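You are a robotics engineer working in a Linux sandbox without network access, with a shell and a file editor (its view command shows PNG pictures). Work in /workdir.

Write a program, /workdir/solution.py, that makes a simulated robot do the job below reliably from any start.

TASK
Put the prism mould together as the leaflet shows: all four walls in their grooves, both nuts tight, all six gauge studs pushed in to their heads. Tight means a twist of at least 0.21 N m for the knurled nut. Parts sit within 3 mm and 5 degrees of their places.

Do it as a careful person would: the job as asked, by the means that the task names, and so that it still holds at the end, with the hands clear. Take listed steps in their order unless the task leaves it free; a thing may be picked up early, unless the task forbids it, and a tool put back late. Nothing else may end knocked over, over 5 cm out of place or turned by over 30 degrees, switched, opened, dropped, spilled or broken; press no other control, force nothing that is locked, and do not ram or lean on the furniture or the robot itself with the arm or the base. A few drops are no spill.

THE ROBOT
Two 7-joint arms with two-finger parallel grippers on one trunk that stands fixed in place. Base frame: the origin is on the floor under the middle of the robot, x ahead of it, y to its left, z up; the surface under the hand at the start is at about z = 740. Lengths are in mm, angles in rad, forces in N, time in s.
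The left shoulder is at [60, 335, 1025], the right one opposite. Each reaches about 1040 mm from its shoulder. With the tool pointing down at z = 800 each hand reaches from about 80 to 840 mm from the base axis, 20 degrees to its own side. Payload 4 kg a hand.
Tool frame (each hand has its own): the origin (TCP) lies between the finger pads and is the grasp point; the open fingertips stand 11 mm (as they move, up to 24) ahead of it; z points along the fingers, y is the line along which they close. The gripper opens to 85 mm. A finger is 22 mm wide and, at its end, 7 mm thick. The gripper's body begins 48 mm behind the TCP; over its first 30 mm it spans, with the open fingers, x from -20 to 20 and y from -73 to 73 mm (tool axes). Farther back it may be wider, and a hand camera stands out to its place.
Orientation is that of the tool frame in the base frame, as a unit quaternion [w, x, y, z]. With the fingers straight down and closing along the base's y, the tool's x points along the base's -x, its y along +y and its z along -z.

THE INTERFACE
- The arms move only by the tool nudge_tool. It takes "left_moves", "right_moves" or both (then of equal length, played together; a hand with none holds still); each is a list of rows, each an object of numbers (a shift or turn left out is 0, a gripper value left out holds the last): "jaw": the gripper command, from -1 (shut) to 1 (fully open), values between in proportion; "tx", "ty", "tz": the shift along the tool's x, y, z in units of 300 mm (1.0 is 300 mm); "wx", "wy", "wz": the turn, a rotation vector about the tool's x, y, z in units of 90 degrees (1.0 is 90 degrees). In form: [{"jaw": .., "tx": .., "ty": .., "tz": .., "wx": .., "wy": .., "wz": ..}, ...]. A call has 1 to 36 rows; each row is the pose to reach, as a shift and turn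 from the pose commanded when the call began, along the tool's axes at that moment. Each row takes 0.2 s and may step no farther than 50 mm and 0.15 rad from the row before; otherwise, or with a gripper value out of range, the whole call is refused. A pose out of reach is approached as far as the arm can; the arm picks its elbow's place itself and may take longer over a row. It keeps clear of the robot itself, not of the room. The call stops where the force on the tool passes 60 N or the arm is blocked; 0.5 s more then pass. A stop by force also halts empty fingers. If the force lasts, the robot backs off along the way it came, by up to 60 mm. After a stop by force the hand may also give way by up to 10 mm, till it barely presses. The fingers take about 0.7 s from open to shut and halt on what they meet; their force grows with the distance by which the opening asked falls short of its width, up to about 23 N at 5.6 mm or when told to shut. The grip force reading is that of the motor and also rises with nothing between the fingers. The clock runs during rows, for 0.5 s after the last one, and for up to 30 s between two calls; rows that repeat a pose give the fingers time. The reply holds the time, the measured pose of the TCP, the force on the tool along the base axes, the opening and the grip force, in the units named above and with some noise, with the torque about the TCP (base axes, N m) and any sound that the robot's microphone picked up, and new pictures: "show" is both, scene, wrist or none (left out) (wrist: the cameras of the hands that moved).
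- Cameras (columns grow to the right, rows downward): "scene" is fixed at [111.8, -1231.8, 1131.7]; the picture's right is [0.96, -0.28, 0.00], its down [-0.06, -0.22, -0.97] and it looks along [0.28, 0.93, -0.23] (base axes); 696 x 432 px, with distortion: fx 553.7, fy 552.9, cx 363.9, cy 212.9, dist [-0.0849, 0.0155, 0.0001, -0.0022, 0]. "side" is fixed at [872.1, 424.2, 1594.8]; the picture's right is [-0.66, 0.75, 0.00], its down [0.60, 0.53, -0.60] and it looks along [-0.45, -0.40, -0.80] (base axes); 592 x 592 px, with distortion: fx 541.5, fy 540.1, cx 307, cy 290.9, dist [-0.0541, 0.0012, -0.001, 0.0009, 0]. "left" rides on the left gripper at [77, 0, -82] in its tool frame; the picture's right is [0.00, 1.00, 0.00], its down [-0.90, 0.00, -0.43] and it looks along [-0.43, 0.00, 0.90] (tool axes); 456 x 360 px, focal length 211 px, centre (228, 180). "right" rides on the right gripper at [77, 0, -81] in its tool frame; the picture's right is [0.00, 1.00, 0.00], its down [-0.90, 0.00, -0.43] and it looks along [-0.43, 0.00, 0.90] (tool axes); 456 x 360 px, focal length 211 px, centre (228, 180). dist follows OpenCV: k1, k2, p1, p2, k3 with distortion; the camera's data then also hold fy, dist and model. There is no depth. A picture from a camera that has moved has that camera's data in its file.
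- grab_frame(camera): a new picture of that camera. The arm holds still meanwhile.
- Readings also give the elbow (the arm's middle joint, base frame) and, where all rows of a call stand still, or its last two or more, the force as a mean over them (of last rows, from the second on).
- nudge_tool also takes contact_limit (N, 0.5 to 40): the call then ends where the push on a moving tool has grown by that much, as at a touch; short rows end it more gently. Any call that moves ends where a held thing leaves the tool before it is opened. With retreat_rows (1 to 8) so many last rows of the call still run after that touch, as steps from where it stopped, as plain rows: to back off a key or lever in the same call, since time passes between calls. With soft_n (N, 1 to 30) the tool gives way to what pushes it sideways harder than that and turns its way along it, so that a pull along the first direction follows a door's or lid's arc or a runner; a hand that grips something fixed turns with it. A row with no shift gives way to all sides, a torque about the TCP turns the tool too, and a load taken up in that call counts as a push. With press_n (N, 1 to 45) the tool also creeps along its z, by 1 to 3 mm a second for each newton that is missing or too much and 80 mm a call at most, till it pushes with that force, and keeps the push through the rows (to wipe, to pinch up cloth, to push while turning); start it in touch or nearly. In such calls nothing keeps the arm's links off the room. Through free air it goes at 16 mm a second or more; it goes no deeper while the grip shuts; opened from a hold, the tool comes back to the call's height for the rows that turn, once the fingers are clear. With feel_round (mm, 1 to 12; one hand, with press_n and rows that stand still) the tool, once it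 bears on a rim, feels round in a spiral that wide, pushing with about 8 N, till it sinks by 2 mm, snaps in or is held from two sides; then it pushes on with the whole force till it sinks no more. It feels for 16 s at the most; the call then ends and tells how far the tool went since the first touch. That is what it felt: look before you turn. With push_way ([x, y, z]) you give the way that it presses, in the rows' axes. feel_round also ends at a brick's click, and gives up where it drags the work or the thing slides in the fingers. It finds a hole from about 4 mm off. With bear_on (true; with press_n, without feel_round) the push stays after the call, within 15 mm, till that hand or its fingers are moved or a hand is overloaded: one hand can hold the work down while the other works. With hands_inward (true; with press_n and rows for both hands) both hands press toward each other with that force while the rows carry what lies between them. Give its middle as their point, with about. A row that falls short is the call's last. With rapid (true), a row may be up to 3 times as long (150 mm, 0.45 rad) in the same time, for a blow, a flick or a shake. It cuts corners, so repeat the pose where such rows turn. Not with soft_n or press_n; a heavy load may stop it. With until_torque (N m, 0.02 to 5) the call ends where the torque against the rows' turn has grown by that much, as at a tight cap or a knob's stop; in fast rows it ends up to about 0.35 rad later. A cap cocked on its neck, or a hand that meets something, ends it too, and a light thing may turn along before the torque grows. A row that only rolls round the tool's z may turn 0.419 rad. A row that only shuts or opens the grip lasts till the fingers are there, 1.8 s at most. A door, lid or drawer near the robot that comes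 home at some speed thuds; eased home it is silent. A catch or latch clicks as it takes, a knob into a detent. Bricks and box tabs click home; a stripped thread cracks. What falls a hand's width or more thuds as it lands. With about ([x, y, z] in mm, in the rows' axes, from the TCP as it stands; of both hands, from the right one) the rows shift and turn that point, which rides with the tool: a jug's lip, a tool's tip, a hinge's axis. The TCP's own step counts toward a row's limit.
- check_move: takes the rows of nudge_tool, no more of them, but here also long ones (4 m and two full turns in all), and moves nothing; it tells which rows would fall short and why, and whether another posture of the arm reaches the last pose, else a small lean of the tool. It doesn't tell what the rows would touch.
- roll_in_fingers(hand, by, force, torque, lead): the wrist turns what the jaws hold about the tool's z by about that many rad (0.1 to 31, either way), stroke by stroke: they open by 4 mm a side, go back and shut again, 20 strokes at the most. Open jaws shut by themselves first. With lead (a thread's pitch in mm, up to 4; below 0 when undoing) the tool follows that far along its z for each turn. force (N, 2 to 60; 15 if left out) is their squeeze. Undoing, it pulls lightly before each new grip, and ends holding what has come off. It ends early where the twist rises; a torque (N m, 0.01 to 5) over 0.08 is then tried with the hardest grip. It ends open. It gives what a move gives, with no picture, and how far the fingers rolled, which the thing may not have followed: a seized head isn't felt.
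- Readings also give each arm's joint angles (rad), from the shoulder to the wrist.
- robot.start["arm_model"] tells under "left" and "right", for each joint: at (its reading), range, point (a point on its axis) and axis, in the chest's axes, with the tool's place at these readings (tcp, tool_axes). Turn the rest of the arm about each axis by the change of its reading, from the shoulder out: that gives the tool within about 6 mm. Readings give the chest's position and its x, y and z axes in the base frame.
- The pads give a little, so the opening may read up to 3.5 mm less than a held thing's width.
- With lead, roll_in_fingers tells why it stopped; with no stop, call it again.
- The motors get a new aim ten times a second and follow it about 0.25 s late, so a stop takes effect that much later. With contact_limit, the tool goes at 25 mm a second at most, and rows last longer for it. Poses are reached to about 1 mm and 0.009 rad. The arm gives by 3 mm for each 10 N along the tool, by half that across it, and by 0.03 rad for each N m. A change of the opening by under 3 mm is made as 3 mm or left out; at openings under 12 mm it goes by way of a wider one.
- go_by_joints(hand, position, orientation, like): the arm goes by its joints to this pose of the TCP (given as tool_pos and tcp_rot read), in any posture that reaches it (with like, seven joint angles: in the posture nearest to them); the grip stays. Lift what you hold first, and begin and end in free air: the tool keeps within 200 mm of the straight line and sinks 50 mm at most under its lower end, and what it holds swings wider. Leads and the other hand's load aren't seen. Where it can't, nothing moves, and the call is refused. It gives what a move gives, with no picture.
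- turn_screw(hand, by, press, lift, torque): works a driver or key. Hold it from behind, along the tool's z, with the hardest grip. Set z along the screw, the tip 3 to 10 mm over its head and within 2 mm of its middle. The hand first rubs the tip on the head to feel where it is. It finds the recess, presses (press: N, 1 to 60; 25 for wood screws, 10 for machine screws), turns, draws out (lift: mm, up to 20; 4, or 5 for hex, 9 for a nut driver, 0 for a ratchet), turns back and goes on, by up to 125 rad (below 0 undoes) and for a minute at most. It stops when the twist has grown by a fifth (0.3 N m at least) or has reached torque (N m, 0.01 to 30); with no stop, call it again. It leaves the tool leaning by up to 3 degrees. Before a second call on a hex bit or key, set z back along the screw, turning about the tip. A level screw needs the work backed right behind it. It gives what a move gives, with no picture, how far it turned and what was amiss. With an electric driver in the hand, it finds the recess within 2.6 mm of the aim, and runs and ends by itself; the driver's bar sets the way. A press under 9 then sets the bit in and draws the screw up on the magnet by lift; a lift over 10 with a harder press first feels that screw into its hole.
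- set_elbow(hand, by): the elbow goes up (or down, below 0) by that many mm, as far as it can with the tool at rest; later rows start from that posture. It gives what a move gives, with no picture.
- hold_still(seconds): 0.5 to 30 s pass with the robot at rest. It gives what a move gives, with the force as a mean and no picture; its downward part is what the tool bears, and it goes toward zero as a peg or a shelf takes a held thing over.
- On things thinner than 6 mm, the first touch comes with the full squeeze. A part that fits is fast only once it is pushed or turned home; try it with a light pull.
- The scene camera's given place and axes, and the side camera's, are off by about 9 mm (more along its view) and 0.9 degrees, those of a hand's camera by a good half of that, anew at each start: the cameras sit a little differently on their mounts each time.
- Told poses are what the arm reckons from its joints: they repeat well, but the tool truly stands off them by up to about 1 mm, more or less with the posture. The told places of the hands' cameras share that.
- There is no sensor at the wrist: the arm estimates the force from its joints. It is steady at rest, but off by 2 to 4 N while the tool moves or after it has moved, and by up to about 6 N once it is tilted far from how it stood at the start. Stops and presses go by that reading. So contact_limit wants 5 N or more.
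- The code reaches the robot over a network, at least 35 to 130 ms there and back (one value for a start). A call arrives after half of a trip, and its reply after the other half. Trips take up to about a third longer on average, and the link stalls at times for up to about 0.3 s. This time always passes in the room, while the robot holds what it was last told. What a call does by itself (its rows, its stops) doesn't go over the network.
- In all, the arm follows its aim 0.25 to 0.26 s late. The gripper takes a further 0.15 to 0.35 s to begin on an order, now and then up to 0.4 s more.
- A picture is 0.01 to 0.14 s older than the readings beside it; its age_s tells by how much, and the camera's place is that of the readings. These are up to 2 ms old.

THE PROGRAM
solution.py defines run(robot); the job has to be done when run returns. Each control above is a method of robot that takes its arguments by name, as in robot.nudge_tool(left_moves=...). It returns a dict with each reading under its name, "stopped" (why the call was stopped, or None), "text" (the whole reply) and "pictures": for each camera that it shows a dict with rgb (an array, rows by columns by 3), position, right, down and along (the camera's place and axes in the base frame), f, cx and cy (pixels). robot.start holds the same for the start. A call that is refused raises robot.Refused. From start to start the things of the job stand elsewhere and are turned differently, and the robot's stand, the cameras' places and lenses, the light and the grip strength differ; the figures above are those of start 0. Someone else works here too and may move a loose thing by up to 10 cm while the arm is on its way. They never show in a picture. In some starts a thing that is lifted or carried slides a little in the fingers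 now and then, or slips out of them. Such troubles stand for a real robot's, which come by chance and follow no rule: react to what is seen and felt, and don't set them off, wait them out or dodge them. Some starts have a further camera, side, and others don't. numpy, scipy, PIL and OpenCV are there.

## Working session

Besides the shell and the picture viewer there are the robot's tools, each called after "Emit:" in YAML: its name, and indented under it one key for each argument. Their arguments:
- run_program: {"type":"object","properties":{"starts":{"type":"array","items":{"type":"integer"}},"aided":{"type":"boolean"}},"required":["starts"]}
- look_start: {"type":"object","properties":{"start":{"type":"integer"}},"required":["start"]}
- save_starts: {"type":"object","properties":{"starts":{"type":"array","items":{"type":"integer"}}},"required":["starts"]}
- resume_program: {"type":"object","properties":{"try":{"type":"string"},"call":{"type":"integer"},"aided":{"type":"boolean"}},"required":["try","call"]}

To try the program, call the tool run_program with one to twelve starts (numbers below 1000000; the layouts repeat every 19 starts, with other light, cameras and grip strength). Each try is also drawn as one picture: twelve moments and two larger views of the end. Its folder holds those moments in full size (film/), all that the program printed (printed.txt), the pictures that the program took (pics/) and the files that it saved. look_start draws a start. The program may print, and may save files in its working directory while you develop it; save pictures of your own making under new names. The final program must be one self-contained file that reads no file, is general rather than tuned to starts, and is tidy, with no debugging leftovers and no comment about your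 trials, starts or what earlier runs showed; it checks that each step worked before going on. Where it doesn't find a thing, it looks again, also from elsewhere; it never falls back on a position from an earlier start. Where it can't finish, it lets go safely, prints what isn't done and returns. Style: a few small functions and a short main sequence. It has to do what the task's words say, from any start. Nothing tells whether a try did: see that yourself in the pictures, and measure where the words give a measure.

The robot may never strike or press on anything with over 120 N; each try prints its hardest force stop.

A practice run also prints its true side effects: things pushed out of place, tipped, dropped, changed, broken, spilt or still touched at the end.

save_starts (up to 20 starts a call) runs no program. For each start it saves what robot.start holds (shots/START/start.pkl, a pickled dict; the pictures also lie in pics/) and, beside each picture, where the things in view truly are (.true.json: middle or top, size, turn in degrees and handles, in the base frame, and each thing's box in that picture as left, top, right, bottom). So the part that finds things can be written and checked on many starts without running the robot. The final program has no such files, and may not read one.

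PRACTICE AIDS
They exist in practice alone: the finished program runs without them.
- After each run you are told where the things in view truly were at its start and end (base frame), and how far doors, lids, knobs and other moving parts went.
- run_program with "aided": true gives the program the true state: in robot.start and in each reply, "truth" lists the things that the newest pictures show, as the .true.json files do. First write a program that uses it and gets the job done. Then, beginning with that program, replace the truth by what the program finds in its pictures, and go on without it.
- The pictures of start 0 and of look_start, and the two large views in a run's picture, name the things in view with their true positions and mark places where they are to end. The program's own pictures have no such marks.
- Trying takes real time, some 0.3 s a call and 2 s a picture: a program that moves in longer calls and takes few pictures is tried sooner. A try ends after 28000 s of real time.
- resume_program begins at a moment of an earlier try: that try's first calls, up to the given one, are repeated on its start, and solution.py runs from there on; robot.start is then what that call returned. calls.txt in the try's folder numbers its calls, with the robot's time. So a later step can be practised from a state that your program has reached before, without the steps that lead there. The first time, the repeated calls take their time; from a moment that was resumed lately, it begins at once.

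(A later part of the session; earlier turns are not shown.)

```bash
cd /workdir; cat src/e_bench.py src/f_handle.py
```

```text
# ---------------------------------------------------------------- knowing the table

RESTS = {BASE: [shift(z=TABLE + BASE_THICKNESS)], LEAFLET: [shift(z=TABLE + 132.7) @ turn("x", 59.3)],
         PLATE: [shift(z=TABLE + 20)], WALL: [shift(z=TABLE + 20), shift(z=TABLE + 26)],
         NUT: [shift(z=TABLE + 9.7)], STUD: [shift(z=TABLE + 7)]}
COUNTS = {LEAFLET: 1, PLATE: 2, WALL: 4, NUT: 2, STUD: 6}
MOUNT_PLAY = spread((5, 5, 5), (0.6, 0.6, 0.6))
BASE_PLAY = spread((10, 10, 0.3), (0, 0, 3))
OVER_ALL = TABLE + 82


class Bench:
    """The two hands and what is known of the things on the table."""

    def __init__(self, robot):
        self.robot = robot
        self.hands = [Hand(robot, "right"), Hand(robot, "left")]
        self.things, self.lost, self.overviews, self.failed_grips = [], [], [], []

    @property
    def base(self):
        return self.things[0]

    @property
    def mould(self):
        return [thing for thing in self.things if thing.placed]

    def loose(self, shape):
        return [thing for thing in self.things if thing.shape is shape and not (thing.placed or thing.askew)]

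    def missing(self, shape):
        return COUNTS[shape] - sum(thing.shape is shape for thing in self.things)

    def move_mould(self, pose):
        change = pose @ inv(self.base.pose)
        for part in self.mould:
            part.pose = change @ part.pose

    def other(self, hand):
        return self.hands[hand is self.hands[0]]

    def bare(self, points):
        """Whether the pictures show empty table at all of these points."""
        votes = np.zeros(len(points))
        for view in self.overviews:
            where = view.index(view.project(points))
            votes += view.free[where] * np.where(view.colours["table"][where], 1, -0.5)
        return (votes > 0).all()

    def vacate(self, part):
        """Note that the table is bare where a part lay directly on it."""
        for view in self.overviews if apply(part.pose, part.shape.points)[:, 2].min() < TABLE + 3 else ():
            view.colours["table"] |= view.silhouette(part, 12)

    def clearance(self, points, but=None):
        """The least distance from the points to the table top or to a thing."""
        least = points[:, 2].min() - TABLE
        for thing in self.things:
            near = norm(points - thing.at, axis=1) < norm(thing.shape.boxes, axis=2).max() + 30
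            if thing is not but and near.any():
                least = min(least, thing.distance(points[near]).min())
        return least


def carried_points(hand):
    """Points of the hand and of what it holds, in the tool's frame."""
    points = hand_points(round(hand.opening) if hand.held else FULL_OPENING)
    if hand.held:
        points = np.vstack([points, apply(inv(hand.grip), hand.held.shape.points)])
    return points


def raised(hand, pose, floor=OVER_ALL):
    """The pose, lifted till the hand and its load are above the floor."""
    return hand.within_reach(shift(z=max(0, floor - apply(pose, carried_points(hand))[:, 2].min())) @ pose)


def travel(bench, hand, target, opening=None):
    """Bring the tool to a pose over the top of everything, going round the leaflet if need be."""
    def drawn_back(pose):
        return shift(x=min(0, 520 - pose[0, 3])) @ pose

    points = carried_points(hand)
    if not hand.move(raised(hand, hand.aim), 20):
        raise Trouble("the hand is held back")
    for floor, detour in ((OVER_ALL, False), (OVER_ALL, True), (OVER_ALL + 100, True), (OVER_ALL + 200, True)):
        start, end = raised(hand, hand.aim, floor), raised(hand, target, floor)
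        path = hand.sweep([start, drawn_back(start), drawn_back(end), end] if detour else [end])
        if min(bench.clearance(apply(pose, points), hand.held) for pose in path) > 7:
            break
    else:
        raise Trouble("there is no free way for the hand")
    if not hand.follow(path + between(end, target, 25, ease=True), opening):
        raise Trouble("the arm did not get where it was sent")


def take_over(bench, hand):
    """Get the other hand out of the way."""
    other = bench.other(hand)
    parking = tool_pose((380, other.sign * 520, 1060), other.sign * 80)
    if apart(other.pose, parking)[0] > 20:
        travel(bench, other, parking, FULL_OPENING)


def view_of(bench, hand, point, distance, yaw):
    """A picture of a point from about the given distance and side."""
    outward = np.cross((0, 0, -1), unit(np.r_[(point - hand.shoulder)[:2], 0]))
    options = []
    for swing, lean in itertools.product((0, 20, -20, 40, -40, 70, -70), (0, 10, 20, 30, 40)):
        pose = tool_pose((0, 0, 0), yaw + swing, outward * lean * DEG)
        pose[:3, 3] = point - apply(pose @ CAMERA_MOUNT, unit(np.array([0, -0.33, 1])) * distance)
        if bench.clearance(apply(pose, carried_points(hand))) > 25:
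            options.append((hand.strain(pose) + abs(swing) / 20 + lean / 10, pose))
    if cheapest(options)[0] == np.inf:
        return []
    travel(bench, hand, cheapest(options)[1], FULL_OPENING)
    return [hand.look()]


def side_views(bench, hand, offsets):
    """Pictures from where the hand is and from either side of that."""
    middle, views = hand.aim, []
    sideways = unit(middle[:3, 1] * (1, 1, 0))
    for offset in offsets:
        pose = hand.within_reach(shift(*sideways * offset) @ middle)
        if offset == 0 or bench.clearance(apply(pose, carried_points(hand)), hand.held) > 5:
            hand.move(pose, 20)
            views.append(hand.look())
    return views


def overview(bench, hand, swing):
    """Pictures of the hand's half of the table."""
    take_over(bench, hand)
    stations = ((460, 430, 90), (720, 420, 40), (720, 130, 0), (430, 170, 90))
    return [view for x, y, yaw in stations
            for view in view_of(bench, hand, np.array([x, hand.sign * y, TABLE]), 385, hand.sign * (yaw + swing))]


def find_base(views):
    """The base, seen by a camera that is not yet calibrated."""
    hand, trials = views[0].hand, []
    guesses = [thing for view in views for thing in find(BASE, RESTS[BASE], [view], 1, least=0.3)]
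    for guess, quarter in itertools.product(sorted(guesses, key=lambda thing: -thing.score)[:4], (0, 90)):
        pose = guess.pose @ turn("z", quarter)
        share = fit([Thing(BASE, pose)], views, BASE_PLAY, reaches=(10, 7, 5, 3, 2, 1.3), mount_sigma=MOUNT_PLAY)
        trials.append((-share, pose))
        hand.mount = CAMERA_MOUNT
    if not trials:
        raise Trouble("the base is not in sight")
    return Thing(BASE, cheapest(trials)[1])


def calibrate(bench, hand, views, swing):
    """Find how the camera sits on the hand from these pictures and more of the base; gives all of them."""
    base = find_base(views)
    for yaw in (20, 110, 200, 280):
        views = views + view_of(bench, hand, base.at, 290, hand.sign * (yaw + swing))
    share = fit([base], views, BASE_PLAY, reaches=(20, 14, 10, 7, 5, 3, 2, 1.3, 1.3), mount_sigma=MOUNT_PLAY)
    note("calibrate", hand.side, share, base.at)
    if share < 0.8:
        hand.mount = CAMERA_MOUNT
        raise Trouble("the pictures of the base do not agree")
    hand.calibrated = base.placed = True
    if bench.things and norm(bench.base.at - base.at) < 4:
        hand.bias = (bench.base.at - base.at) * (1, 1, 0)
        hand.aim = hand.pose
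    else:
        bench.things = [base]
    return views


def see_mould(bench, views, play=1.0):
    """Measure where the mould stands, and tell how well the pictures agree with that."""
    level = shift(z=RESTS[BASE][0][2, 3] - bench.base.at[2]) @ upright(bench.base.pose) @ inv(bench.base.pose)
    landmarks = [part for part in bench.mould if part.shape in (BASE, PLATE)]
    others = [thing for thing in bench.things if thing is not views[0].hand.held and thing not in landmarks]
    group = [Thing(part.shape, level @ part.pose) for part in landmarks]
    share = fit(group, views, spread((play, play, 1), (0.15, 0.15, 0.3 * play)), others=others)
    note("mould", share, fmt(inv(bench.base.pose) @ group[0].pose), group[0].at)
    bench.move_mould(group[0].pose)
    return share


def find_mould(bench, views):
    """Find the mould where it was or wherever it has been moved to."""
    before, trials = bench.base.pose, []
    for pose in [before] + [base.pose for base in find(BASE, RESTS[BASE], views, 2, least=0.3)]:
        bench.move_mould(nearest([pose @ turn("z", yaw) for yaw in range(0, 360, 90)], before))
        see_mould(bench, views, 1 if pose is before else 4)
        trials.append((-see_mould(bench, views) - 0.03 * (pose is before), bench.base.pose))
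    doubt, pose = cheapest(trials)
    bench.move_mould(pose if doubt < -0.55 else before)
    if doubt >= -0.55:
        raise Trouble("the mould is not in sight")


def take_stock(bench, views):
    """Find the loose things that lie as they should, and keep in mind where the others were last."""
    before = [thing for thing in bench.things if not thing.placed]
    lost, unclear = [thing for thing in bench.lost if bench.missing(thing.shape)], []
    bench.things, bench.overviews = bench.mould + bench.loose(LEAFLET), views
    for shape in COUNTS:
        for thing in find(shape, RESTS[shape], views, bench.missing(shape), bench.things, least=0.45):
            (bench.things if thing.score > CLEAR_SIGHT else unclear).append(thing)
        note("stock", shape.name, *[f"{t.at.round()} {t.score:.2f}" for t in bench.things + unclear if t.shape is shape and not t.placed])
    bench.lost = [thing for thing in before
                  if all(norm(thing.at - other.at) > 8 for other in bench.loose(thing.shape))] + lost + unclear


def look_round(bench, swing):
    """Find the mould and the loose things."""
    views = []
    for hand in bench.hands:
        seen = overview(bench, hand, swing)
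        views += seen if hand.calibrated else calibrate(bench, hand, seen + [hand.first_view] * (not swing), swing)
    find_mould(bench, views)
    take_stock(bench, views)


# ---------------------------------------------------------------- choosing grips

Grip = namedtuple("Grip", "cost pose width")
Move = namedtuple("Move", "cost hand grip goal part approach", defaults=[None] * 5)
TWINS = {shape: [turn("z", yaw) for yaw in range(0, 360, step)]
         for shape, step in ((PLATE, 360), (WALL, 180), (NUT, 15), (STUD, 360))}
GAP = 14


def grip_at(cost, x, z, pitch, width, face=np.eye(4), spin=0):
    """A grip with the fingertips at a point under a face, leaning about the line along which they close."""
    tool = shift(x, 0, z) @ turn("y", pitch) @ DOWN @ turn("z", spin) @ shift(z=-fingertip(width))
    return Grip(cost, face @ tool, width)


def grips(shape, slides=(0, -12, 12)):
    """The ways to hold a part from its top."""
    ways = []
    for pitch in range(-28, 29, 7):
        cost, sine = abs(pitch) / 7, np.sin(pitch * DEG)
        corner = 11 * abs(sine)
        if shape is NUT:
            ways.append(grip_at(7 * cost, 0, max(-6, corner - 7.5), pitch, 28))
        elif shape is STUD:
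            x = -3.5 - max(pitch, 0) * 0.42
            ways += [grip_at(cost, x, corner - 4.7, pitch, 15, spin=spin) for spin in (0, 180)]
        elif shape is WALL:
            ways += [grip_at(cost + abs(x) / 4, x - 13 * sine, corner - 5, pitch, 10) for x in slides]
        else:
            ways += [grip_at(cost + abs(x) / 4, x - 13 * sine, 6, pitch, 16, turn("z", yaw))
                     for x in slides for yaw in (0, 180)]
    return ways


def approaches(shape, grip):
    """The tool's poses at a part that end in this grip once the fingers have turned it square, with their costs."""
    pads = apply(grip.pose, (0, 0, fingertip(grip.width) - 7))
    rolls = {NUT: (0,), STUD: (0, 4, -4, 8, -8)}.get(shape, (0, 6, -6, 12, -12))
    return [(abs(roll) / 2, twin @ shift(*pads - grip.pose[:3, 2] * abs(roll) / 4) @ turn("x", roll)
             @ shift(*-pads) @ grip.pose) for roll in rolls for twin in TWINS[shape]]


def effort(bench, hand, part, tool, width, rise):
    """What it costs to have the opened hand at a part; infinite if it cannot be there."""
    strain = max(hand.strain(tool), hand.strain(shift(z=rise) @ tool))
    if strain == np.inf:
        return strain
    points = apply(tool, hand_points(round(width) + GAP))
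    room = bench.clearance(points[points[:, 2] > TABLE + 8], part)
    if room < 1 or points[:, 2].min() < TABLE + 0.5:
        return np.inf
    failures = sum(abs((tool - other) * (80, 80, 80, 1)).max() < 6 for other in bench.failed_grips)
    return strain + max(0, 6 - room) * (part.shape is not STUD or room < 2) + 4 * failures


def deliveries(bench, part, pose, rise):
    """The ways to leave a part at a pose, the best first; the camera should be over the mould."""
    goals = [(abs(roll) / 15, pose @ twin @ turn("x", roll)) for twin in TWINS[part.shape]
             for roll in (range(-30, 31, 10) if part.shape is STUD else (0,))]
    moves = []
    for hand, grip in itertools.product(bench.hands, grips(part.shape)):
        price, goal = cheapest((price + effort(bench, hand, part, goal @ grip.pose, grip.width, rise)
                                + norm((goal @ grip.pose @ CAMERA_MOUNT)[:2, 3] - bench.base.at[:2]) / 100, goal)
                               for price, goal in goals)
        if price < np.inf:
            moves.append(Move(grip.cost + price, hand, grip, goal))
    return sorted(moves, key=lambda move: move.cost)


def best_move(bench, part, start, moves):
    """The cheapest of these moves once the taking of a part lying at a pose is counted in."""
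    best = Move(np.inf)
    for move in moves:
        for price, approach in approaches(part.shape, move.grip) if move.cost < best.cost else ():
            if move.cost + price < best.cost:
                price += effort(bench, move.hand, part, start @ approach, move.grip.width, 12)
                best = cheapest([best, move._replace(cost=move.cost + price, part=part, approach=approach)])
    return best


def free_spots(bench, part, rest):
    """Poses in which the part could rest on bare table, those between the two arms first."""
    x, y = part.shape.half[:2] + ((10, 28) if part.shape in BARS else (20, 35))
    patch = np.array(list(itertools.product(np.linspace(-x, x, 9), np.linspace(-y, y, 5), [TABLE])))
    spots = itertools.product(range(380, 730, 35), range(-490, 500, 35))
    for spot in sorted(spots, key=lambda spot: norm(np.subtract(spot, (430, 0)))):
        for pose in (shift(*spot) @ turn("z", yaw) for yaw in range(0, 360, 90)):
            points = apply(pose, patch)
            if bench.clearance(points + (0, 0, 12), part) > 11 and bench.bare(points):
                yield pose @ rest


def plan(bench, shape, moves):
    """Which part to take for one of these moves, and whether it goes straight there or first to a better spot."""
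    parts = bench.loose(shape)
    relay = Move(np.inf)
    direct = cheapest([relay] + [best_move(bench, part, part.pose, moves) for part in parts])
    for part in parts[:3] if moves and direct.cost > moves[0].cost + 6 else ():
        for spot in itertools.islice(free_spots(bench, part, RESTS[shape][0]), 24):
            onward = best_move(bench, part, spot, moves).cost + 4
            if onward + 1 < min(direct.cost, relay.cost - 2):
                move = best_move(bench, part, part.pose, deliveries(bench, part, spot, 20))
                relay = cheapest([relay, move._replace(cost=move.cost + onward)])
    note("plan", shape.name, direct.cost, relay.cost)
    if min(direct.cost, relay.cost) == np.inf:
        raise Trouble(f"no hand can take a {shape.name} to its place")
    return cheapest([direct, relay]), direct.cost <= relay.cost


# ---------------------------------------------------------------- holding

BRASS_SLIDE = spread((0.1, 0.2, 1.5), (0.1, 1.5, 0.15))
SLIDES = {PLATE: [(spread((1, 0.2, 1.5), (0.1, 8, 0.15)), 5), (spread((1.5, 0.2, 1.5), (0.1, 1.5, 0.15)), 0.5)],
          WALL: [(spread((0.1, 0.2, 1.5), (0.1, 8, 0.15)), 9)], NUT: [(BRASS_SLIDE, 1)], STUD: [(BRASS_SLIDE, 1)]}


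def at_rest(part):
    """The poses in which the part would lie as it should where it is."""
    return [shift(z=-part.at[2]) @ upright(part.pose) @ rest for rest in RESTS[part.shape]]


def look_closely(bench, hand, part):
    """Measure a part from just above it."""
    views = side_views(bench, hand, (38, -38, 0) if part.shape is WALL or part.askew else (0,))
    poses, sigma = ([part.pose], askew_play(part.shape) / 2) if part.askew else (at_rest(part), REST_PLAY)
    seen = find_near(part.shape, poses, views, [thing for thing in bench.things if thing is not part], sigma)
    note("close look", *[f"{t.score:.2f} {fmt(inv(part.pose) @ t.pose)}" for t in seen])
    if not seen or seen[0].score < 0.55:
        raise Trouble(f"the {part.shape.name} is no longer where it was")
    part.pose = seen[0].pose


def close_on(bench, hand, part, target, grip):
    """Bring the open fingers round a part and shut them."""
    hand.move(hand.within_reach(target @ shift(z=-36)), 15, opening=grip.width + GAP)
    hand.set_opening(grip.width + GAP)
    if hand.move(target, 5, contact_limit=10):
        hand.set_opening(0)
    note("gripped", hand.opening, hand.read("gripper_force"), fmt(inv(target) @ hand.pose))
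    if not (-4 < hand.opening - grip.width < 3 or (part.askew and part.shape is STUD and hand.opening > EMPTY)):
        bench.failed_grips.append(target)
        raise Trouble(f"the fingers missed the {part.shape.name}")
    hand.held = part
    hand.grip = grip.pose @ twist(twist_of(inv(target) @ hand.pose) * (1, 0, 1, 0, 1, 0))


def take_hold(bench, move, look=True):
    hand, part = move.hand, move.part
    note("==", part.shape.name, hand.side, part.at, "width", move.grip.width, "cost", move.cost, "lean", split_turn(part.pose @ move.approach)[1] / DEG)
    take_over(bench, hand)
    travel(bench, hand, hand.within_reach(shift(z=76) @ part.pose @ move.approach), FULL_OPENING)
    if look:
        look_closely(bench, hand, part)
    close_on(bench, hand, part, part.pose @ move.approach, move.grip)
    lengthwise = 0.1 if part.shape is WALL else 2
    hand.grip = measure_grip(bench, hand, hand.look(), spread((lengthwise, 0.8, 0.1), (0.1, 0.05, 0.4)))


def pick(bench, move):
    take_hold(bench, move)
    bench.vacate(move.part)
    move.hand.move(move.hand.within_reach(shift(z=25) @ move.hand.pose), 6)


def measure_grip(bench, hand, view, sigma):
    """The tool's pose in the frame of the held part, as a picture shows it."""
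    part = Thing(hand.held.shape, view.tool @ inv(hand.grip))
    if abs(hand.grip[1, 1]) > 0.9:
        pads = frame(part.pose[:3, :3], apply(view.tool, (0, 0, 16)))
        fit([part], [view], sigma, about=pads, others=bench.mould, reaches=(6, 3, 2, 1.3))
    note("held", fmt(hand.grip @ inv(view.tool) @ part.pose), hand.opening, hand.read("ft_force"))
    return inv(part.pose) @ view.tool


def see_held(bench, hand, views):
    """Follow the part if its ends have moved in the fingers beyond doubt, and mask it in the views."""
    part = hand.held
    ends = np.outer((-1, 1), part.shape.half * (1, 0, 0))
    for sigma, doubt in SLIDES[part.shape]:
        grip = measure_grip(bench, hand, views[-1], sigma)
        if abs(apply(hand.grip @ inv(grip), ends) - ends).max() > doubt:
            note("   moved")
            hand.grip = grip
            break
    for view in views:
        part.pose = view.tool @ inv(hand.grip)
        view.free = view.free & ~view.silhouette(part, 2)


def let_go(hand, distance=24):
    """Open the fingers and draw them back."""
    hand.set_opening(hand.opening + (GAP if hand.release() else 6))
    hand.move(hand.within_reach(hand.aim @ shift(z=-distance)), 8)


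def set_down(bench, hand, spot):
    part = hand.held
    travel(bench, hand, hand.within_reach(shift(z=50) @ spot @ hand.grip))
    see_held(bench, hand, [hand.look()])
    if hand.move(hand.within_reach(shift(z=6) @ spot @ hand.grip), 5, contact_limit=8):
        hand.move(shift(z=-1.5) @ spot @ hand.grip, 1.5, contact_limit=6)
    let_go(hand, 32)
    part.pose, part.askew = spot, spot[2, 2] < 0.9
```

```bash
cd /workdir; cat src/g_assemble.py
```

```text
# ---------------------------------------------------------------- assembling

PLATE_PLAY = np.array([-0.35, -0.15, 0])
PUSH = {PLATE: 12, WALL: 18, NUT: 7, STUD: 18}
SEAT_PLAY = {PLATE: spread((0.4, 0.4, 2), (0.2, 1, 0.2)), WALL: spread((0.5, 0.4, 2), (0.3, 1, 0.2)),
             NUT: spread((0.5, 0.5, 2), (1, 1, 0)), STUD: spread((2, 0.4, 0.4), (20, 1, 1))}
SEATED = 1.6


class Place:
    """Where a part belongs on the base, the way out of there, and how far out it meets each hole.
    The detour tells how the part is borne aside at each distance on its way in."""

    def __init__(self, bench, shape, seat, out, mouths, detour=lambda distance: np.eye(4)):
        self.bench, self.shape, self.mouths, self.detour = bench, shape, mouths, detour
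        self.seat = self.local = seat
        self.out, self.filled, self.tries = np.array(out, float), False, 0

    def short_by(self, distance, offset=(0, 0, 0)):
        return self.bench.base.pose @ self.detour(distance) @ shift(*self.out * distance + offset) @ self.local

    def outward(self, distance):
        return shift(*self.bench.base.pose[:3, :3] @ self.out * distance)

    def gaps(self, pose):
        """How far each end of a part at this pose still stands out."""
        ends = np.outer((-0.9, 0.9), self.shape.half * (self.shape in BARS, 0, 0))
        return (apply(inv(self.bench.base.pose) @ pose, ends) - apply(self.local, ends)) @ self.out

    def holds(self, part):
        """Whether a part is far enough in here to be taken home; a jammed one is better taken out."""
        if self.filled or part.shape is not self.shape or (self.tries % 3 == 2 and part.shape is not NUT):
            return False
        gaps = self.gaps(part.pose)
        aligned = self.outward(gaps.mean()) @ self.bench.base.pose @ self.seat
        distance, angle = apart(nearest(part.pose @ np.array(TWINS[self.shape]), aligned), aligned)
        return distance < 2.5 and angle < 10 and -3 < gaps.max() < self.mouths[-1] - 4


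def away_from_nut(side, distance):
    """A nut overhangs the outer groove beside it, so a plate is borne away from it as far as the pins allow."""
    return shift(*side[:3, :3] @ unit(PLATE_PLAY) * np.interp(distance, (8, 13), (2.2, 0)))


def end_first(x, distance):
    """A wall dips one end into its groove and bears against it till the other end is in, too.
    An outer wall also leans away from the nut that overhangs that other end."""
    sign, outer = np.sign(x), abs(x) > 50
    lean = outer * np.interp(distance, (0, 5, 20, 26, 31), (0, 1, 2.2, 3.5, 5))
    aside = outer * np.interp(distance, (50.5, 53), (0, 2))
    along = np.interp(distance, (26, 32, 42, 44.5), (0.3, 1.3, 1.3, -1))
    dip = np.interp(distance, (30, 44), (0, 3))
    return (shift(x - sign * aside, sign * along, 36) @ turn("y", -sign * lean) @ shift(-x, -84 * sign, distance - 36)
            @ turn("x", -sign * dip) @ shift(0, 84 * sign, -distance))


def leaflet_places(bench):
    """The places in the leaflet's order."""
    sides, up = (np.eye(4), turn("z", 180)), (0, 0, 1)
    plates = [side @ shift(0, -88, 20) @ shift(*PLATE_PLAY) for side in sides]
    return ([Place(bench, PLATE, plate, up, (55, 20), partial(away_from_nut, plate)) for plate in plates]
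            + [Place(bench, NUT, side @ shift(92, -88, 49.7), up, (15,)) for side in sides]
            + [Place(bench, WALL, shift(x, 0, 20) @ turn("z", 90), up, (40,), partial(end_first, x)) for x in GROOVES]
            + [Place(bench, STUD, plate @ shift(x, -18, 0) @ turn("z", 90), -plate[:3, 1], (25,))
               for plate in plates for x in GAUGE_HOLES])


def observe(hand, place, views, new=None):
    """Look at the held part and the mould together; tells how far the part still has to go."""
    new = new or [hand.look()]
    see_held(place.bench, hand, new)
    views[:] = views[:3] + new
    if see_mould(place.bench, views) < 0.5:
        raise Trouble("the mould is no longer where it was")
    note("   off", fmt(inv(place.bench.base.pose @ place.local) @ hand.held.pose), "gap", place.gaps(hand.held.pose))
    return place.gaps(hand.held.pose).max()


def held_gaps(hand, place):
    return place.gaps(hand.pose @ inv(hand.grip))


def feed(hand, place, start, end, limit, sway=0.0):
    """Bring the part along its way. With a sway it circles a little to find its hole; a wall only goes to and fro."""
    count = 2 + int(abs(end - start) * (3.3 if sway else 0.5))
    path = []
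    for k, distance in enumerate(np.linspace(start, end, count)):
        radius = sway * (0.35 + 0.65 * abs(np.sin(0.37 * k))) * (2 < k < count - 1)
        offset = radius * np.array([np.cos(k), np.sin(k) * (place.shape is not WALL), 0])
        path.append(hand.within_reach(place.short_by(distance, offset) @ hand.grip))
    return hand.follow(between(hand.aim, path[0], 4, 0.03) + path[1:], contact_limit=limit)


def back_out(hand, place, mouth):
    """Draw the held part back from a hole's mouth; the first stroke partly goes into relaxing the arm."""
    for _ in range(2):
        distance = max(0, mouth + 6 - held_gaps(hand, place).min())
        hand.move(hand.within_reach(place.outward(distance) @ hand.aim), 4, contact_limit=30)
        hand.aim = hand.pose


def line_up(hand, place, views):
    """Hold the part just before its first hole and look at it there."""
    hand.move(hand.within_reach(place.short_by(place.mouths[0] + 6) @ hand.grip), 5, contact_limit=10)
    observe(hand, place, views)


def thread_on(hand, place, views):
    """Take a plate or a nut onto each of its pins, swaying more widely at each try."""
    line_up(hand, place, views)
    for mouth in place.mouths:
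        for sway in (0.9, 1.5, 2.2, 3.0):
            note("attempt", mouth, sway)
            feed(hand, place, held_gaps(hand, place).max(), mouth + 2.5, 10)
            feed(hand, place, mouth + 2.5, mouth - 6, 12, sway)
            if observe(hand, place, views) < mouth - 3.7:
                break
            back_out(hand, place, mouth)
        else:
            raise Trouble(f"the {place.shape.name} does not find its way in")


def poke_in(hand, place, views):
    """Take a stud into its hole, aiming round about where that seems to be till it slides in."""
    line_up(hand, place, views)
    grip = hand.grip
    for down, aside in np.vstack([(0, 0), circle(1.5, 6), circle(2.8, 8)]) + (0.4, 0):
        note("attempt 25", down, aside)
        hand.grip = shift(0, aside, -down) @ grip
        feed(hand, place, 30, 28, 10)
        feed(hand, place, 28, 19, 12)
        note("   off", fmt(inv(place.bench.base.pose @ place.local) @ hand.pose @ inv(hand.grip)))
        if held_gaps(hand, place).max() < 21.3:
            feed(hand, place, 19, 12, 12)
            if held_gaps(hand, place).max() < 15.5:
                return
        back_out(hand, place, 25)
    raise Trouble("the gauge stud does not find its way in")


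def level(hand, place):
    """Stand the held wall on the plates beside its grooves, which tells its height and slope in the fingers."""
    stand = place.bench.base.pose @ shift(-16 * np.sign(place.seat[0, 3]), 0, 40) @ place.local
    for grip in [shift(along) @ hand.grip for along in (0, -3, 3, -6, 6)]:
        above = hand.within_reach(shift(z=18) @ stand @ grip)
        hand.move(above, 8)
        if not hand.move(hand.within_reach(shift(z=-8) @ stand @ grip), 1.8, contact_limit=13):
            note("level", fmt(inv(stand) @ hand.pose @ inv(grip)), (grip - hand.grip)[0, 3])
            hand.grip = twist(twist_of(inv(stand) @ hand.pose @ inv(grip)) * (0, 0, 1, 0, 1, 0)) @ grip
            return
        hand.move(above, 8)
    raise Trouble("the wall does not come to stand on the plates")


def slot_in(hand, place, views):
    """Take a wall into both of its grooves."""
    for sway in (1.6, 2.0, 2.5):
        note("attempt", sway)
        level(hand, place)
        observe(hand, place, views)
        feed(hand, place, 57, 51, 10)
        if feed(hand, place, 51, 33, 20, sway):
            feed(hand, place, 33, 22, 18)
        if observe(hand, place, views) < 33:
            return
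        back_out(hand, place, 40)
    raise Trouble("the wall does not find its way in")


def insert(bench, hand, place):
    """Take the held part to its place and start it there."""
    views = []
    travel(bench, hand, raised(hand, place.short_by(place.mouths[0] + 9) @ hand.grip))
    try:
        observe(hand, place, views, side_views(bench, hand, (32, -32, 0)))
        {WALL: slot_in, STUD: poke_in}.get(place.shape, thread_on)(hand, place, views)
    except Trouble:
        if hand.held:
            bench.failed_grips.append(bench.base.pose @ place.local @ hand.grip)
            back_out(hand, place, place.mouths[0])
        raise


def tighten(hand):
    """Run the held nut down and twist it tight."""
    def roll(**options):
        hand.reply = hand.robot.roll_in_fingers(hand=hand.side, lead=1.0, **options)
        hand.aim = hand.pose
        return "twist" in (hand.reply["stopped"] or "")

    hand.release()
    if not any(roll(by=31.0, force=15, torque=0.23) for _ in range(6)):
        raise Trouble("the nut does not come tight")
    roll(by=2.0, force=30, torque=0.3)


def check(bench, hand, place, part):
    """Look at a part that was let go, from other sides if need be; tells how far it stands out of its place."""
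    hand.move(raised(hand, hand.aim), 15, opening=FULL_OPENING)
    gap = max(0, place.gaps(part.pose).mean())
    for yaw in (None, 150, 70):
        views = view_of(bench, hand, place.short_by(0)[:3, 3], 200, hand.sign * yaw) if yaw else []
        views += side_views(bench, hand, (45, -45) if views else (45, -45, 0))
        see_mould(bench, views)
        part.pose = place.outward(gap) @ bench.base.pose @ place.local
        share = fit([part], views, SEAT_PLAY[part.shape], part.pose, bench.things, (6, 3, 2, 1.3))
        note("seated", share, fmt(inv(bench.base.pose @ place.local) @ part.pose), place.gaps(part.pose))
        if share > 0.62:
            return place.gaps(part.pose).max()
    raise Trouble(f"the {part.shape.name} is not in its place")


def press(hand, place, part):
    """Push the end that stands out with the shut fingertips."""
    gaps = place.gaps(part.pose)
    if part.shape is STUD:
        touch = shift(-21 - 20 * max(0, -hand.grip[0, 2]), 0, -3)
    else:
        touch = shift((-58, 58)[gaps.argmax()], 0, 20)
    tool = place.bench.base.pose @ place.local @ touch @ frame(hand.grip[:3, :3]) @ shift(z=-fingertip(0))
    before = place.outward(gaps.max() + 6) @ tool
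    travel(place.bench, hand, raised(hand, before), 0)
    if hand.move(hand.within_reach(before), 5, contact_limit=10):
        hand.move(place.outward(-8) @ tool, 1.5, contact_limit=30)
        part.pose = place.outward(max(0, gaps.mean() - apart(before, hand.pose)[0] + 6)) @ place.short_by(0)
    hand.move(hand.within_reach(place.outward(6) @ hand.aim), 5)
    hand.move(raised(hand, hand.aim), 15)


def finish(bench, hand, place):
    """Take the held part home, let go and see that it sits."""
    part = hand.held
    place.tries += 1
    feed(hand, place, held_gaps(hand, place).max(), -3, PUSH[part.shape])
    if part.shape is NUT:
        tighten(hand)
    let_go(hand, 32 if part.shape is WALL else 24)
    presses = 0 if part.shape is NUT else 3
    while check(bench, hand, place, part) > SEATED:
        if not presses:
            raise Trouble(f"the {part.shape.name} does not go home")
        press(hand, place, part)
        presses -= 1
    part.pose, part.placed, part.askew, place.filled = bench.base.pose @ place.local, True, False, True


def ways_into(bench, place, part, rise):
    """The moves that leave a part in a place; a nut is only turned by an upright tool."""
    moves = deliveries(bench, part, bench.base.pose @ place.seat, rise)
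    return [move for move in moves if part.shape is not NUT or move.grip.pose[2, 2] < -0.999]


def fetch(bench, place):
    """Bring a loose part and start it in its place; gives the hand that holds it."""
    parts = bench.loose(place.shape)
    moves = ways_into(bench, place, parts[0], (place.mouths[0] - 4) * place.out[2]) if parts else []
    for _ in range(4):
        move, direct = plan(bench, place.shape, moves)
        pick(bench, move)
        if direct:
            place.local = inv(bench.base.pose) @ move.goal
            insert(bench, move.hand, place)
            return move.hand
        set_down(bench, move.hand, move.goal)
    raise Trouble(f"no {place.shape.name} comes within reach")


def take_up(bench, place, part):
    """Take hold of a part that is already started in its place; gives the hand."""
    for move in ways_into(bench, place, part, 0)[:1]:
        place.local = inv(bench.base.pose) @ move.goal
        part.pose = place.outward(place.gaps(part.pose).mean()) @ move.goal
        take_hold(bench, move._replace(part=part, approach=move.grip.pose), look=False)
        return move.hand
    raise Trouble(f"no hand can reach the {part.shape.name}")


def fill(bench, place):
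    started = [thing for thing in bench.things if thing.askew and place.holds(thing)]
    finish(bench, take_up(bench, place, started[0]) if started else fetch(bench, place), place)
```

```bash
cd /workdir; cat src/h_recover.py; cat dev/log.py dev/t_all.py dev/t_drop.py dev/res.py dev/sub.py
```

```text
# ---------------------------------------------------------------- putting right what has fallen

FLIPS = {PLATE: [np.eye(4), turn("y", 180)], WALL: [np.eye(4), turn("x", 180)], NUT: [np.eye(4)],
         STUD: [turn("x", roll) for roll in range(0, 360, 5)]}
OFF_MIDDLE = 23


def views_round(bench, point, swing):
    """Close pictures from four sides of a point."""
    hand = bench.hands[int(point[1] > 0)]
    take_over(bench, hand)
    stations = [apply(shift(*point[:2], TABLE + 20) @ turn("z", yaw + swing), (85, 0, 0)) for yaw in range(45, 360, 90)]
    return [view for station in stations for view in view_of(bench, hand, station, 240, hand.sign * (40 + swing))]


def suspects(bench, shape):
    """Where to look for a missing part: where it was last, on the mould, and where the overviews hint at it."""
    yield from [thing for thing in bench.lost if thing.shape is shape][:3]
    yield bench.base
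    yield from find_fallen(shape, bench.overviews, bench.things)[:3]


def interpret(part, last):
    """Settle which way up a found part is, going by how it last lay, and whether it lies askew."""
    hint = last.pose[:3, 0] * (last.shape is PLATE)
    part.pose = max((part.pose @ flip for flip in FLIPS[part.shape]), key=lambda pose: pose[2, 2] + pose[:3, 0] @ hint)
    play = (3.5, 4) if part.shape in BARS else (2.5, 8)
    rests = [rest for rest in at_rest(part) if np.less(apart(rest, part.pose), play).all()]
    part.askew, part.pose = not rests, rests[0] if rests else part.pose


def find_started(bench, place, views):
    """A part that is some way into this place."""
    poses = [place.outward(gap) @ bench.base.pose @ place.seat for gap in range(0, place.mouths[-1], 2)]
    return best_fits(place.shape, poses, views, bench.things, SEAT_PLAY[place.shape], 4)[:1]


def search(bench, place, swing):
    """Find a part for this place that the overviews did not show lying as it should."""
    shape = place.shape
    for suspect in suspects(bench, shape):
        views = views_round(bench, suspect.at, swing)
        resting = find(shape, RESTS[shape], views, 1, bench.things)
        for part in sorted(resting + find_started(bench, place, views) + find_fallen(shape, views, bench.things),
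                           key=lambda part: -part.score - 0.03 * (part in resting)):
            witnesses = sum(likeness(shape, part.pose[None], [view], 130, bench.things)[0] > 0.3 for view in views)
            note("fallen?", shape.name, part.score, witnesses, part.at, part.pose[2, :3], part in resting)
            if part.score > CLEAR_SIGHT and witnesses > 1 and norm(part.at - suspect.at) < 220:
                interpret(part, next((thing for thing in bench.lost if thing.shape is shape), bench.base))
                return part
    raise Trouble(f"a {shape.name} is missing")


def odd_grips(shape):
    """Ways to hold a part that has toppled or, for a stud, lies between two walls."""
    if shape in BARS:
        return [grip_at(8 + abs(pitch) / 5 + lift, x, abs(pitch) / 5 + lift + 2.3 - shape.half[1], pitch, 40,
                        turn("x", roll), spin)
                for roll, spin, x, pitch, lift in itertools.product(
                    (90, -90), (0, 180), (OFF_MIDDLE, -OFF_MIDDLE), (0, 10, -10, 20, -20), (0, 3))]
    ways = [grip_at(8 + pitch / 15 + abs(x) / 4, x, -2.5, 0, grips(shape)[0].width, turn("y", pitch), spin)
            for pitch, x, spin in itertools.product((35, 45, 90, 125, 135, 180), (0, 4, -4, 8.5, -8.5), (0, 180))]
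    lengthwise = [grip_at(8 + abs(pitch) / 7 + abs(yaw) / 8 + abs(x) / 2, x, abs(pitch) / 5 - 4.7, pitch, 45,
                          shift(12.5) @ turn("z", 90 + yaw), spin)
                  for yaw, x, pitch, spin in itertools.product(range(-45, 46, 15), (0, 5, -5), (0, 10, -10), (0, 180))]
    return ways + lengthwise * (shape is STUD)


def meetings(giver, taking):
    """Poses of the held part, with their costs, at which the two hands lean toward each other."""
    axes = [giver.grip[:3, 2], taking[:3, 2], giver.grip[:3, 0]]
    half = np.arccos(np.clip(axes[0] @ axes[1], -1, 1)) / 2
    aims = [(0, side * np.sin(half), -np.cos(half)) for side in (-giver.sign, giver.sign)] + [(1, 0, 0)]
    square = frame(Rotation.align_vectors(aims, axes, weights=(1, 1, 0.01))[0].as_matrix())
    hands = [apply(tool, hand_points(FULL_OPENING)) for tool in (giver.grip, taking)]
    points = np.vstack([giver.held.shape.points, *hands])
    for yaw, pitch in itertools.product((0, 25, -25, 50, -50), (0, 30, -30)):
        turned = turn("z", yaw) @ turn("y", pitch) @ square
        height = OVER_ALL + 2 - apply(turned, points)[:, 2].min()
        for x, y in itertools.product((450, 520), (-120, 0, 120)):
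            yield abs(yaw) / 25 + abs(pitch) / 10 + abs(y) / 120 + (x - 450) / 70, shift(x, y, height) @ turned


def hand_over(bench, giver):
    """Pass the held part to the other hand, which takes it from its top; gives that hand."""
    def fingers(tool, width):
        return np.vstack([apply(tool, hand_points(round(width) + gap)) for gap in (0, GAP)])

    taker, part, back, options = bench.other(giver), giver.held, shift(z=-60), []
    giving = cKDTree(fingers(giver.grip, giver.opening))
    for grip, twin in itertools.product(grips(part.shape, (OFF_MIDDLE, -OFF_MIDDLE)), TWINS[part.shape]):
        taking = twin @ grip.pose
        if taking[2, 2] < -0.999 and giving.query(fingers(taking, grip.width))[0].min() > 3.8:
            options += [(cost + sum(hand.strain(pose @ tool) + hand.strain(pose @ tool @ back)
                                    for hand, tool in ((giver, giver.grip), (taker, taking))), pose, taking, grip)
                        for cost, pose in meetings(giver, taking)]
    if cheapest(options)[0] == np.inf:
        raise Trouble(f"the hands cannot pass the {part.shape.name}")
    pose, taking, grip = cheapest(options)[1:]
    note("hand over", cheapest(options)[0], pose[:3, 3], pose[:3, 0])
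    travel(bench, giver, pose @ giver.grip)
    part.pose = giver.pose @ inv(giver.grip)
    travel(bench, taker, part.pose @ taking @ back, grip.width + GAP)
    close_on(bench, taker, part, part.pose @ taking, grip)
    let_go(giver, 60)
    return taker


def put_aside(bench, hand):
    """Leave the held part on a free spot, as nearly upright as the hand can lay it there."""
    part = hand.held
    take_over(bench, hand)
    rests = [turn(axis, angle) for angle in (0, 90, -90, 180) for axis in "yx"]
    for rest in [rest for rest in rests[1:] if (rest @ hand.grip)[2, 2] < -0.68]:
        spots = free_spots(bench, part, shift(z=TABLE - apply(rest, part.shape.points)[:, 2].min()) @ rest)
        options = [(effort(bench, hand, part, shift(z=4) @ spot @ hand.grip, hand.opening, 20)
                    + 8 * abs(spot[0, 2]) + k / 10, spot) for k, spot in enumerate(itertools.islice(spots, 120))]
        if cheapest(options)[0] < np.inf:
            return set_down(bench, hand, cheapest(options)[1])
    raise Trouble(f"there is no room for the {part.shape.name}")


def rescue(bench, part):
    """Take up a part that lies askew and stand it on the table."""
    ways = grips(part.shape, (0, -12, 12, -26, 26)) + odd_grips(part.shape)
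    move = best_move(bench, part, part.pose, [Move(grip.cost, hand, grip) for hand in bench.hands for grip in ways])
    if move.cost == np.inf:
        raise Trouble(f"no hand can take up the fallen {part.shape.name}")
    pick(bench, move)
    by_its_edges = part.shape in BARS and abs(move.grip.pose[2, 1]) > 0.7
    put_aside(bench, hand_over(bench, move.hand) if by_its_edges else move.hand)


def tidy(bench, places, swing):
    """Account for every part; what lies askew and is not started in a place is put back on the table."""
    for place in places:
        while not place.filled and bench.missing(place.shape):
            bench.things.append(search(bench, place, swing))
    for part in sorted(bench.things, key=lambda thing: -thing.at[2]) * 2:
        if part.askew and not any(place.holds(part) for place in places):
            rescue(bench, part)


def free_hands(bench):
    """Draw the empty hands back and put down what the others hold."""
    for hand in sorted(bench.hands, key=lambda hand: bool(hand.held)):
        if hand.held:
            put_aside(bench, hand)
        elif hand.opening < FULL_OPENING - 10:
            let_go(hand, 40)


def leave(bench):
    """End with the hands empty and away from the mould."""
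    try:
        free_hands(bench)
        for hand in bench.hands:
            take_over(bench, hand)
    except (Trouble, bench.robot.Refused) as trouble:
        print(trouble)
        for hand in bench.hands:
            if hand.release():
                hand.move(shift(z=TABLE - hand.pose[2, 3]) @ hand.aim, 5, contact_limit=8)
            let_go(hand, 60)


# ---------------------------------------------------------------- the job

def work(bench, places, swings):
    """Fill the places in their order, and look at everything anew whenever a step goes wrong."""
    for swing in swings:
        try:
            free_hands(bench)
            look_round(bench, swing)
            tidy(bench, places, swing)
            for place in places:
                if not place.filled:
                    fill(bench, place)
            return
        except (Trouble, bench.robot.Refused) as trouble:
            print(f"Looking again: {trouble}")


def run(robot):
    bench = Bench(robot)
    places = leaflet_places(bench)
    work(bench, places, [0] + [25, -25, 10, -10] * 4)
    leave(bench)
    left = [place.shape.name for place in places if not place.filled]
    print(f"Not in place: {', '.join(left)}" if left else "The mould is put together.")
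import pickle,traceback
np.set_printoptions(precision=2,suppress=True,linewidth=200)
_log=open("dbg.txt","w")
_state=dict(n=0,t=0,calls=0)
def note(*a): _log.write("%4d %6.1f "%(_state['calls'],_state['t'])+" ".join(("%.2f"%x if isinstance(x,float) else str(x)) for x in a)+"\n");_log.flush()
_views=open('views.pkl','wb')
_view=Hand.view
def _logged_view(self):
    pickle.dump(dict(side=self.side,mount=self.mount,cal=self.calibrated,held=self.held and self.held.shape.name,grip=self.grip,
      things=[(t.shape.name,t.pose,t.placed) for t in _state['bench'].things] if 'bench' in _state else [],
      reply={k:v for k,v in self.reply.items() if k not in('pictures','arm_model','truth')},picture=self.reply['pictures'][self.side]),_views);_views.flush()
    print('  view',_state['n'],self.side);_state['n']+=1
    return _view(self)
Hand.view=_logged_view
_binit=Bench.__init__
class _Spy:
    def __init__(s,robot): s._r=robot;s.start=robot.start;s.Refused=robot.Refused
    def __getattr__(s,name):
        f=getattr(s._r,name)
        def g(**k):
            r=f(**k);_state['calls']+=1;_state['t']=r.get('time',0)
            extra=[l for l in r['text'].split('\n') if l and not l.startswith(('left_','right_','chest','time','Pictures','truth','left joints','right joints'))]
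            if r.get('stopped') or name!='nudge_tool' or any(x in k for x in('contact_limit','press_n','soft_n')) or any('ound' in l for l in extra):
                side=k.get('hand') or ('left' if 'left_moves' in k else 'right')
                print('  >',name,{a:b for a,b in k.items() if 'moves' not in a},np.array(r[side+'_tool_pos']),'F',np.array(r[side+'_ft_force']),'M',np.array(r[side+'_moment']),r[side+'_grip_width'],' / '.join(extra)[:110])
            return r
        return g
def _init(self,robot):
    pickle.dump({k:v for k,v in robot.start.items() if k not in('pictures','truth')},open('start.pkl','wb'))
    _binit(self,_Spy(robot));_state['bench']=self
Bench.__init__=_init
def dump_bench(bench,name):
    pickle.dump(dict(calls=_state['calls'],things=[(t.shape.name,t.pose,t.placed) for t in bench.things],hands={h.side:(h.mount,h.offsets,h.first_view.table_colours) for h in bench.hands}),open(name,'wb'))
print=note
def fmt(P):
    v=twist_of(P);return '['+' '.join('%.2f'%a for a in v[:3])+' | '+' '.join('%.2f'%a for a in v[3:]/DEG)+']'
_run=run
_look_round=look_round
class Enough(Exception): pass
def look_round(bench,swing):
    _state['rounds']=_state.get('rounds',0)+1
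    if _state['rounds']>8 or _state['t']>2700: raise Enough()
    _look_round(bench,swing)
def run(robot):
    import os;print('cwd',os.getcwd())
    try: _run(robot)
    except Exception: print(traceback.format_exc())
# dev only: drops at random points of the carry, to try the recovery
import os
_start=int(os.getcwd().split('start')[-1])
_rng=np.random.default_rng(_start)
_travel=travel
_drop=dict(armed=False,n=0)
def travel(bench,hand,target,opening=None):
    if not(_drop['armed'] and hand.held): return _travel(bench,hand,target,opening)
    _drop['armed']=False;follow=hand.follow;calls=[0]
    def f(path,opening=None,**o):
        calls[0]+=1
        if calls[0]==1: return follow(path,opening,**o)
        P=np.array([p[:3,3] for p in path]);s=np.r_[0,np.cumsum(norm(np.diff(P,axis=0),axis=1))]
        k=int(np.searchsorted(s,s[-1]*(1-_rng.uniform()**1.5)));k=min(max(k,1),len(path)-1)
        if k>20: follow(path[:k-20],opening,**o);path=path[k-20:];k=20
        path=(list(path)+[path[-1]]*4)[:k+3];rows=[]
        for i,st in enumerate(inv(hand.aim)@np.array(path)):
            v=twist_of(st)/np.repeat([300,np.pi/2],3);rows.append(dict(zip(("tx","ty","tz","wx","wy","wz"),v.tolist())))
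            if i>=k-2: rows[-1]['jaw']=float(2*(hand.opening+8)/85-1)
        hand.reply=hand.robot.nudge_tool(**{hand.side+'_moves':rows});hand.aim=hand.pose;_drop['n']+=1
        print('DROP',_drop['n'],hand.held.shape.name,apply(inv(bench.base.pose),(hand.pose@inv(hand.grip))[:3,3]),hand.pose[:3,3])
        hand.set_opening(0)
        raise Trouble('injected drop did not empty the hand')
    hand.follow=f
    try: _travel(bench,hand,target,opening)
    finally: del hand.follow
_insert=insert
_odds={PLATE:.45,NUT:.6,WALL:.55,STUD:.35}
def insert(bench,hand,place):
    _drop['armed']=_start>=100 and _rng.uniform()<_odds[place.shape]
    _insert(bench,hand,place)
if _start>=100:
    def tighten(hand): hand.release()
    _check=check
    def check(bench,hand,place,part):
        if part.shape is NUT:
            place.local=shift(z=8)@place.local
            hand.move(raised(hand,hand.aim),15,opening=FULL_OPENING);return 0
        return _check(bench,hand,place,part)
_run=run
_look_round=look_round
class Enough(Exception): pass
def look_round(bench,swing):
    _state['rounds']=_state.get('rounds',0)+1
    if _state['rounds']>_drop['n']+5 or _state['t']>2700: raise Enough()
    _look_round(bench,swing)
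def run(robot):
    try: _run(robot)
    except Exception: print(traceback.format_exc())
import glob,os
def _entries(path):
    f=open(path,'rb');E=[]
    while True:
        try: E.append(pickle.load(f))
        except (EOFError,pickle.UnpicklingError): return E
def restore(robot):
    """Rebuild the bench from the logged run in which this moment occurs."""
    S={s.name:s for s in(BASE,PLATE,WALL,NUT,STUD,LEAFLET)};t=robot.start['time']
    for run in open('/workdir/dev/resume.txt').read().split():
        E=_entries(f'/workdir/runs/{run}/views.pkl')
        hit=[i for i,e in enumerate(E) if abs(e['reply']['time']-t)<.6 and all(norm(np.subtract(e['reply'][s+'_tool_pos'],robot.start[s+'_tool_pos']))<1.5 for s in('left','right'))]
        if hit: break
    i=hit[-1];now=robot.start;real=robot
    class R: pass
    r=R();r.Refused=robot.Refused;r.start=pickle.load(open(f'/workdir/runs/{run}/start.pkl','rb'));r.start['pictures']={e['side']:e['picture'] for e in E[:2]}
    bench=Bench(r);spy=bench.robot;spy._r=real;H={h.side:h for h in bench.hands};_state['t']=t
    for e in E:
        if e['cal']: H[e['side']].mount=e['mount'];H[e['side']].calibrated=True
    views=[h.first_view for h in bench.hands]
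    keep=[k for k in range(2,i+1) if k<18 or k>i-8]
    after=E[min(i+1,len(E)-1)]
    for n,p,pl in after['things']: th=Thing(S[n],p);th.placed=pl;bench.things.append(th)
    for k in keep:
        e=E[k];h=H[e['side']];h.reply=dict(e['reply'],pictures={e['side']:e['picture']});v=h.view()
        if k<18: views.append(v)
    bench.overviews=views
    for h in bench.hands: h.reply=now;h.aim=h.pose
    e=E[i]
    if e['held']:
        h=H[e['side']];h.grip=after['grip'] if after['held'] else e['grip'];P=h.pose@inv(h.grip)
        h.held=min(bench.loose(S[e['held']]),key=lambda th:norm(th.at-P[:3,3]))
    places=leaflet_places(bench)
    for pl in places:
        for th in bench.mould:
            if th.shape is pl.shape and norm(th.at-pl.short_by(0)[:3,3])<5: pl.filled=True
    print('restored',run,i,[p.filled for p in places])
    return bench,places
def sub(p,*pairs):
    p='/workdir/src/'+p;s=open(p).read()
    for a,b in pairs:
        assert s.count(a)==1,(p,s.count(a),a[:70])
        s=s.replace(a,b)
    open(p,'w').write(s)
def fn(p,name,new):
    """replace a top-level def"""
    import re
    p='/workdir/src/'+p;s=open(p).read()
    m=re.search(r'^def %s\(.*?(?=^\S|\Z)'%name,s[:],re.S|re.M) if False else None
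    i=s.index('def %s('%name) if s.startswith('def %s('%name) else s.index('\ndef %s('%name)+1
    j=re.search(r'\n\n\n(?=\S)|\n*\Z',s[i:]).start()+i
    open(p,'w').write(s[:i]+new.strip('\n')+s[j:])
```

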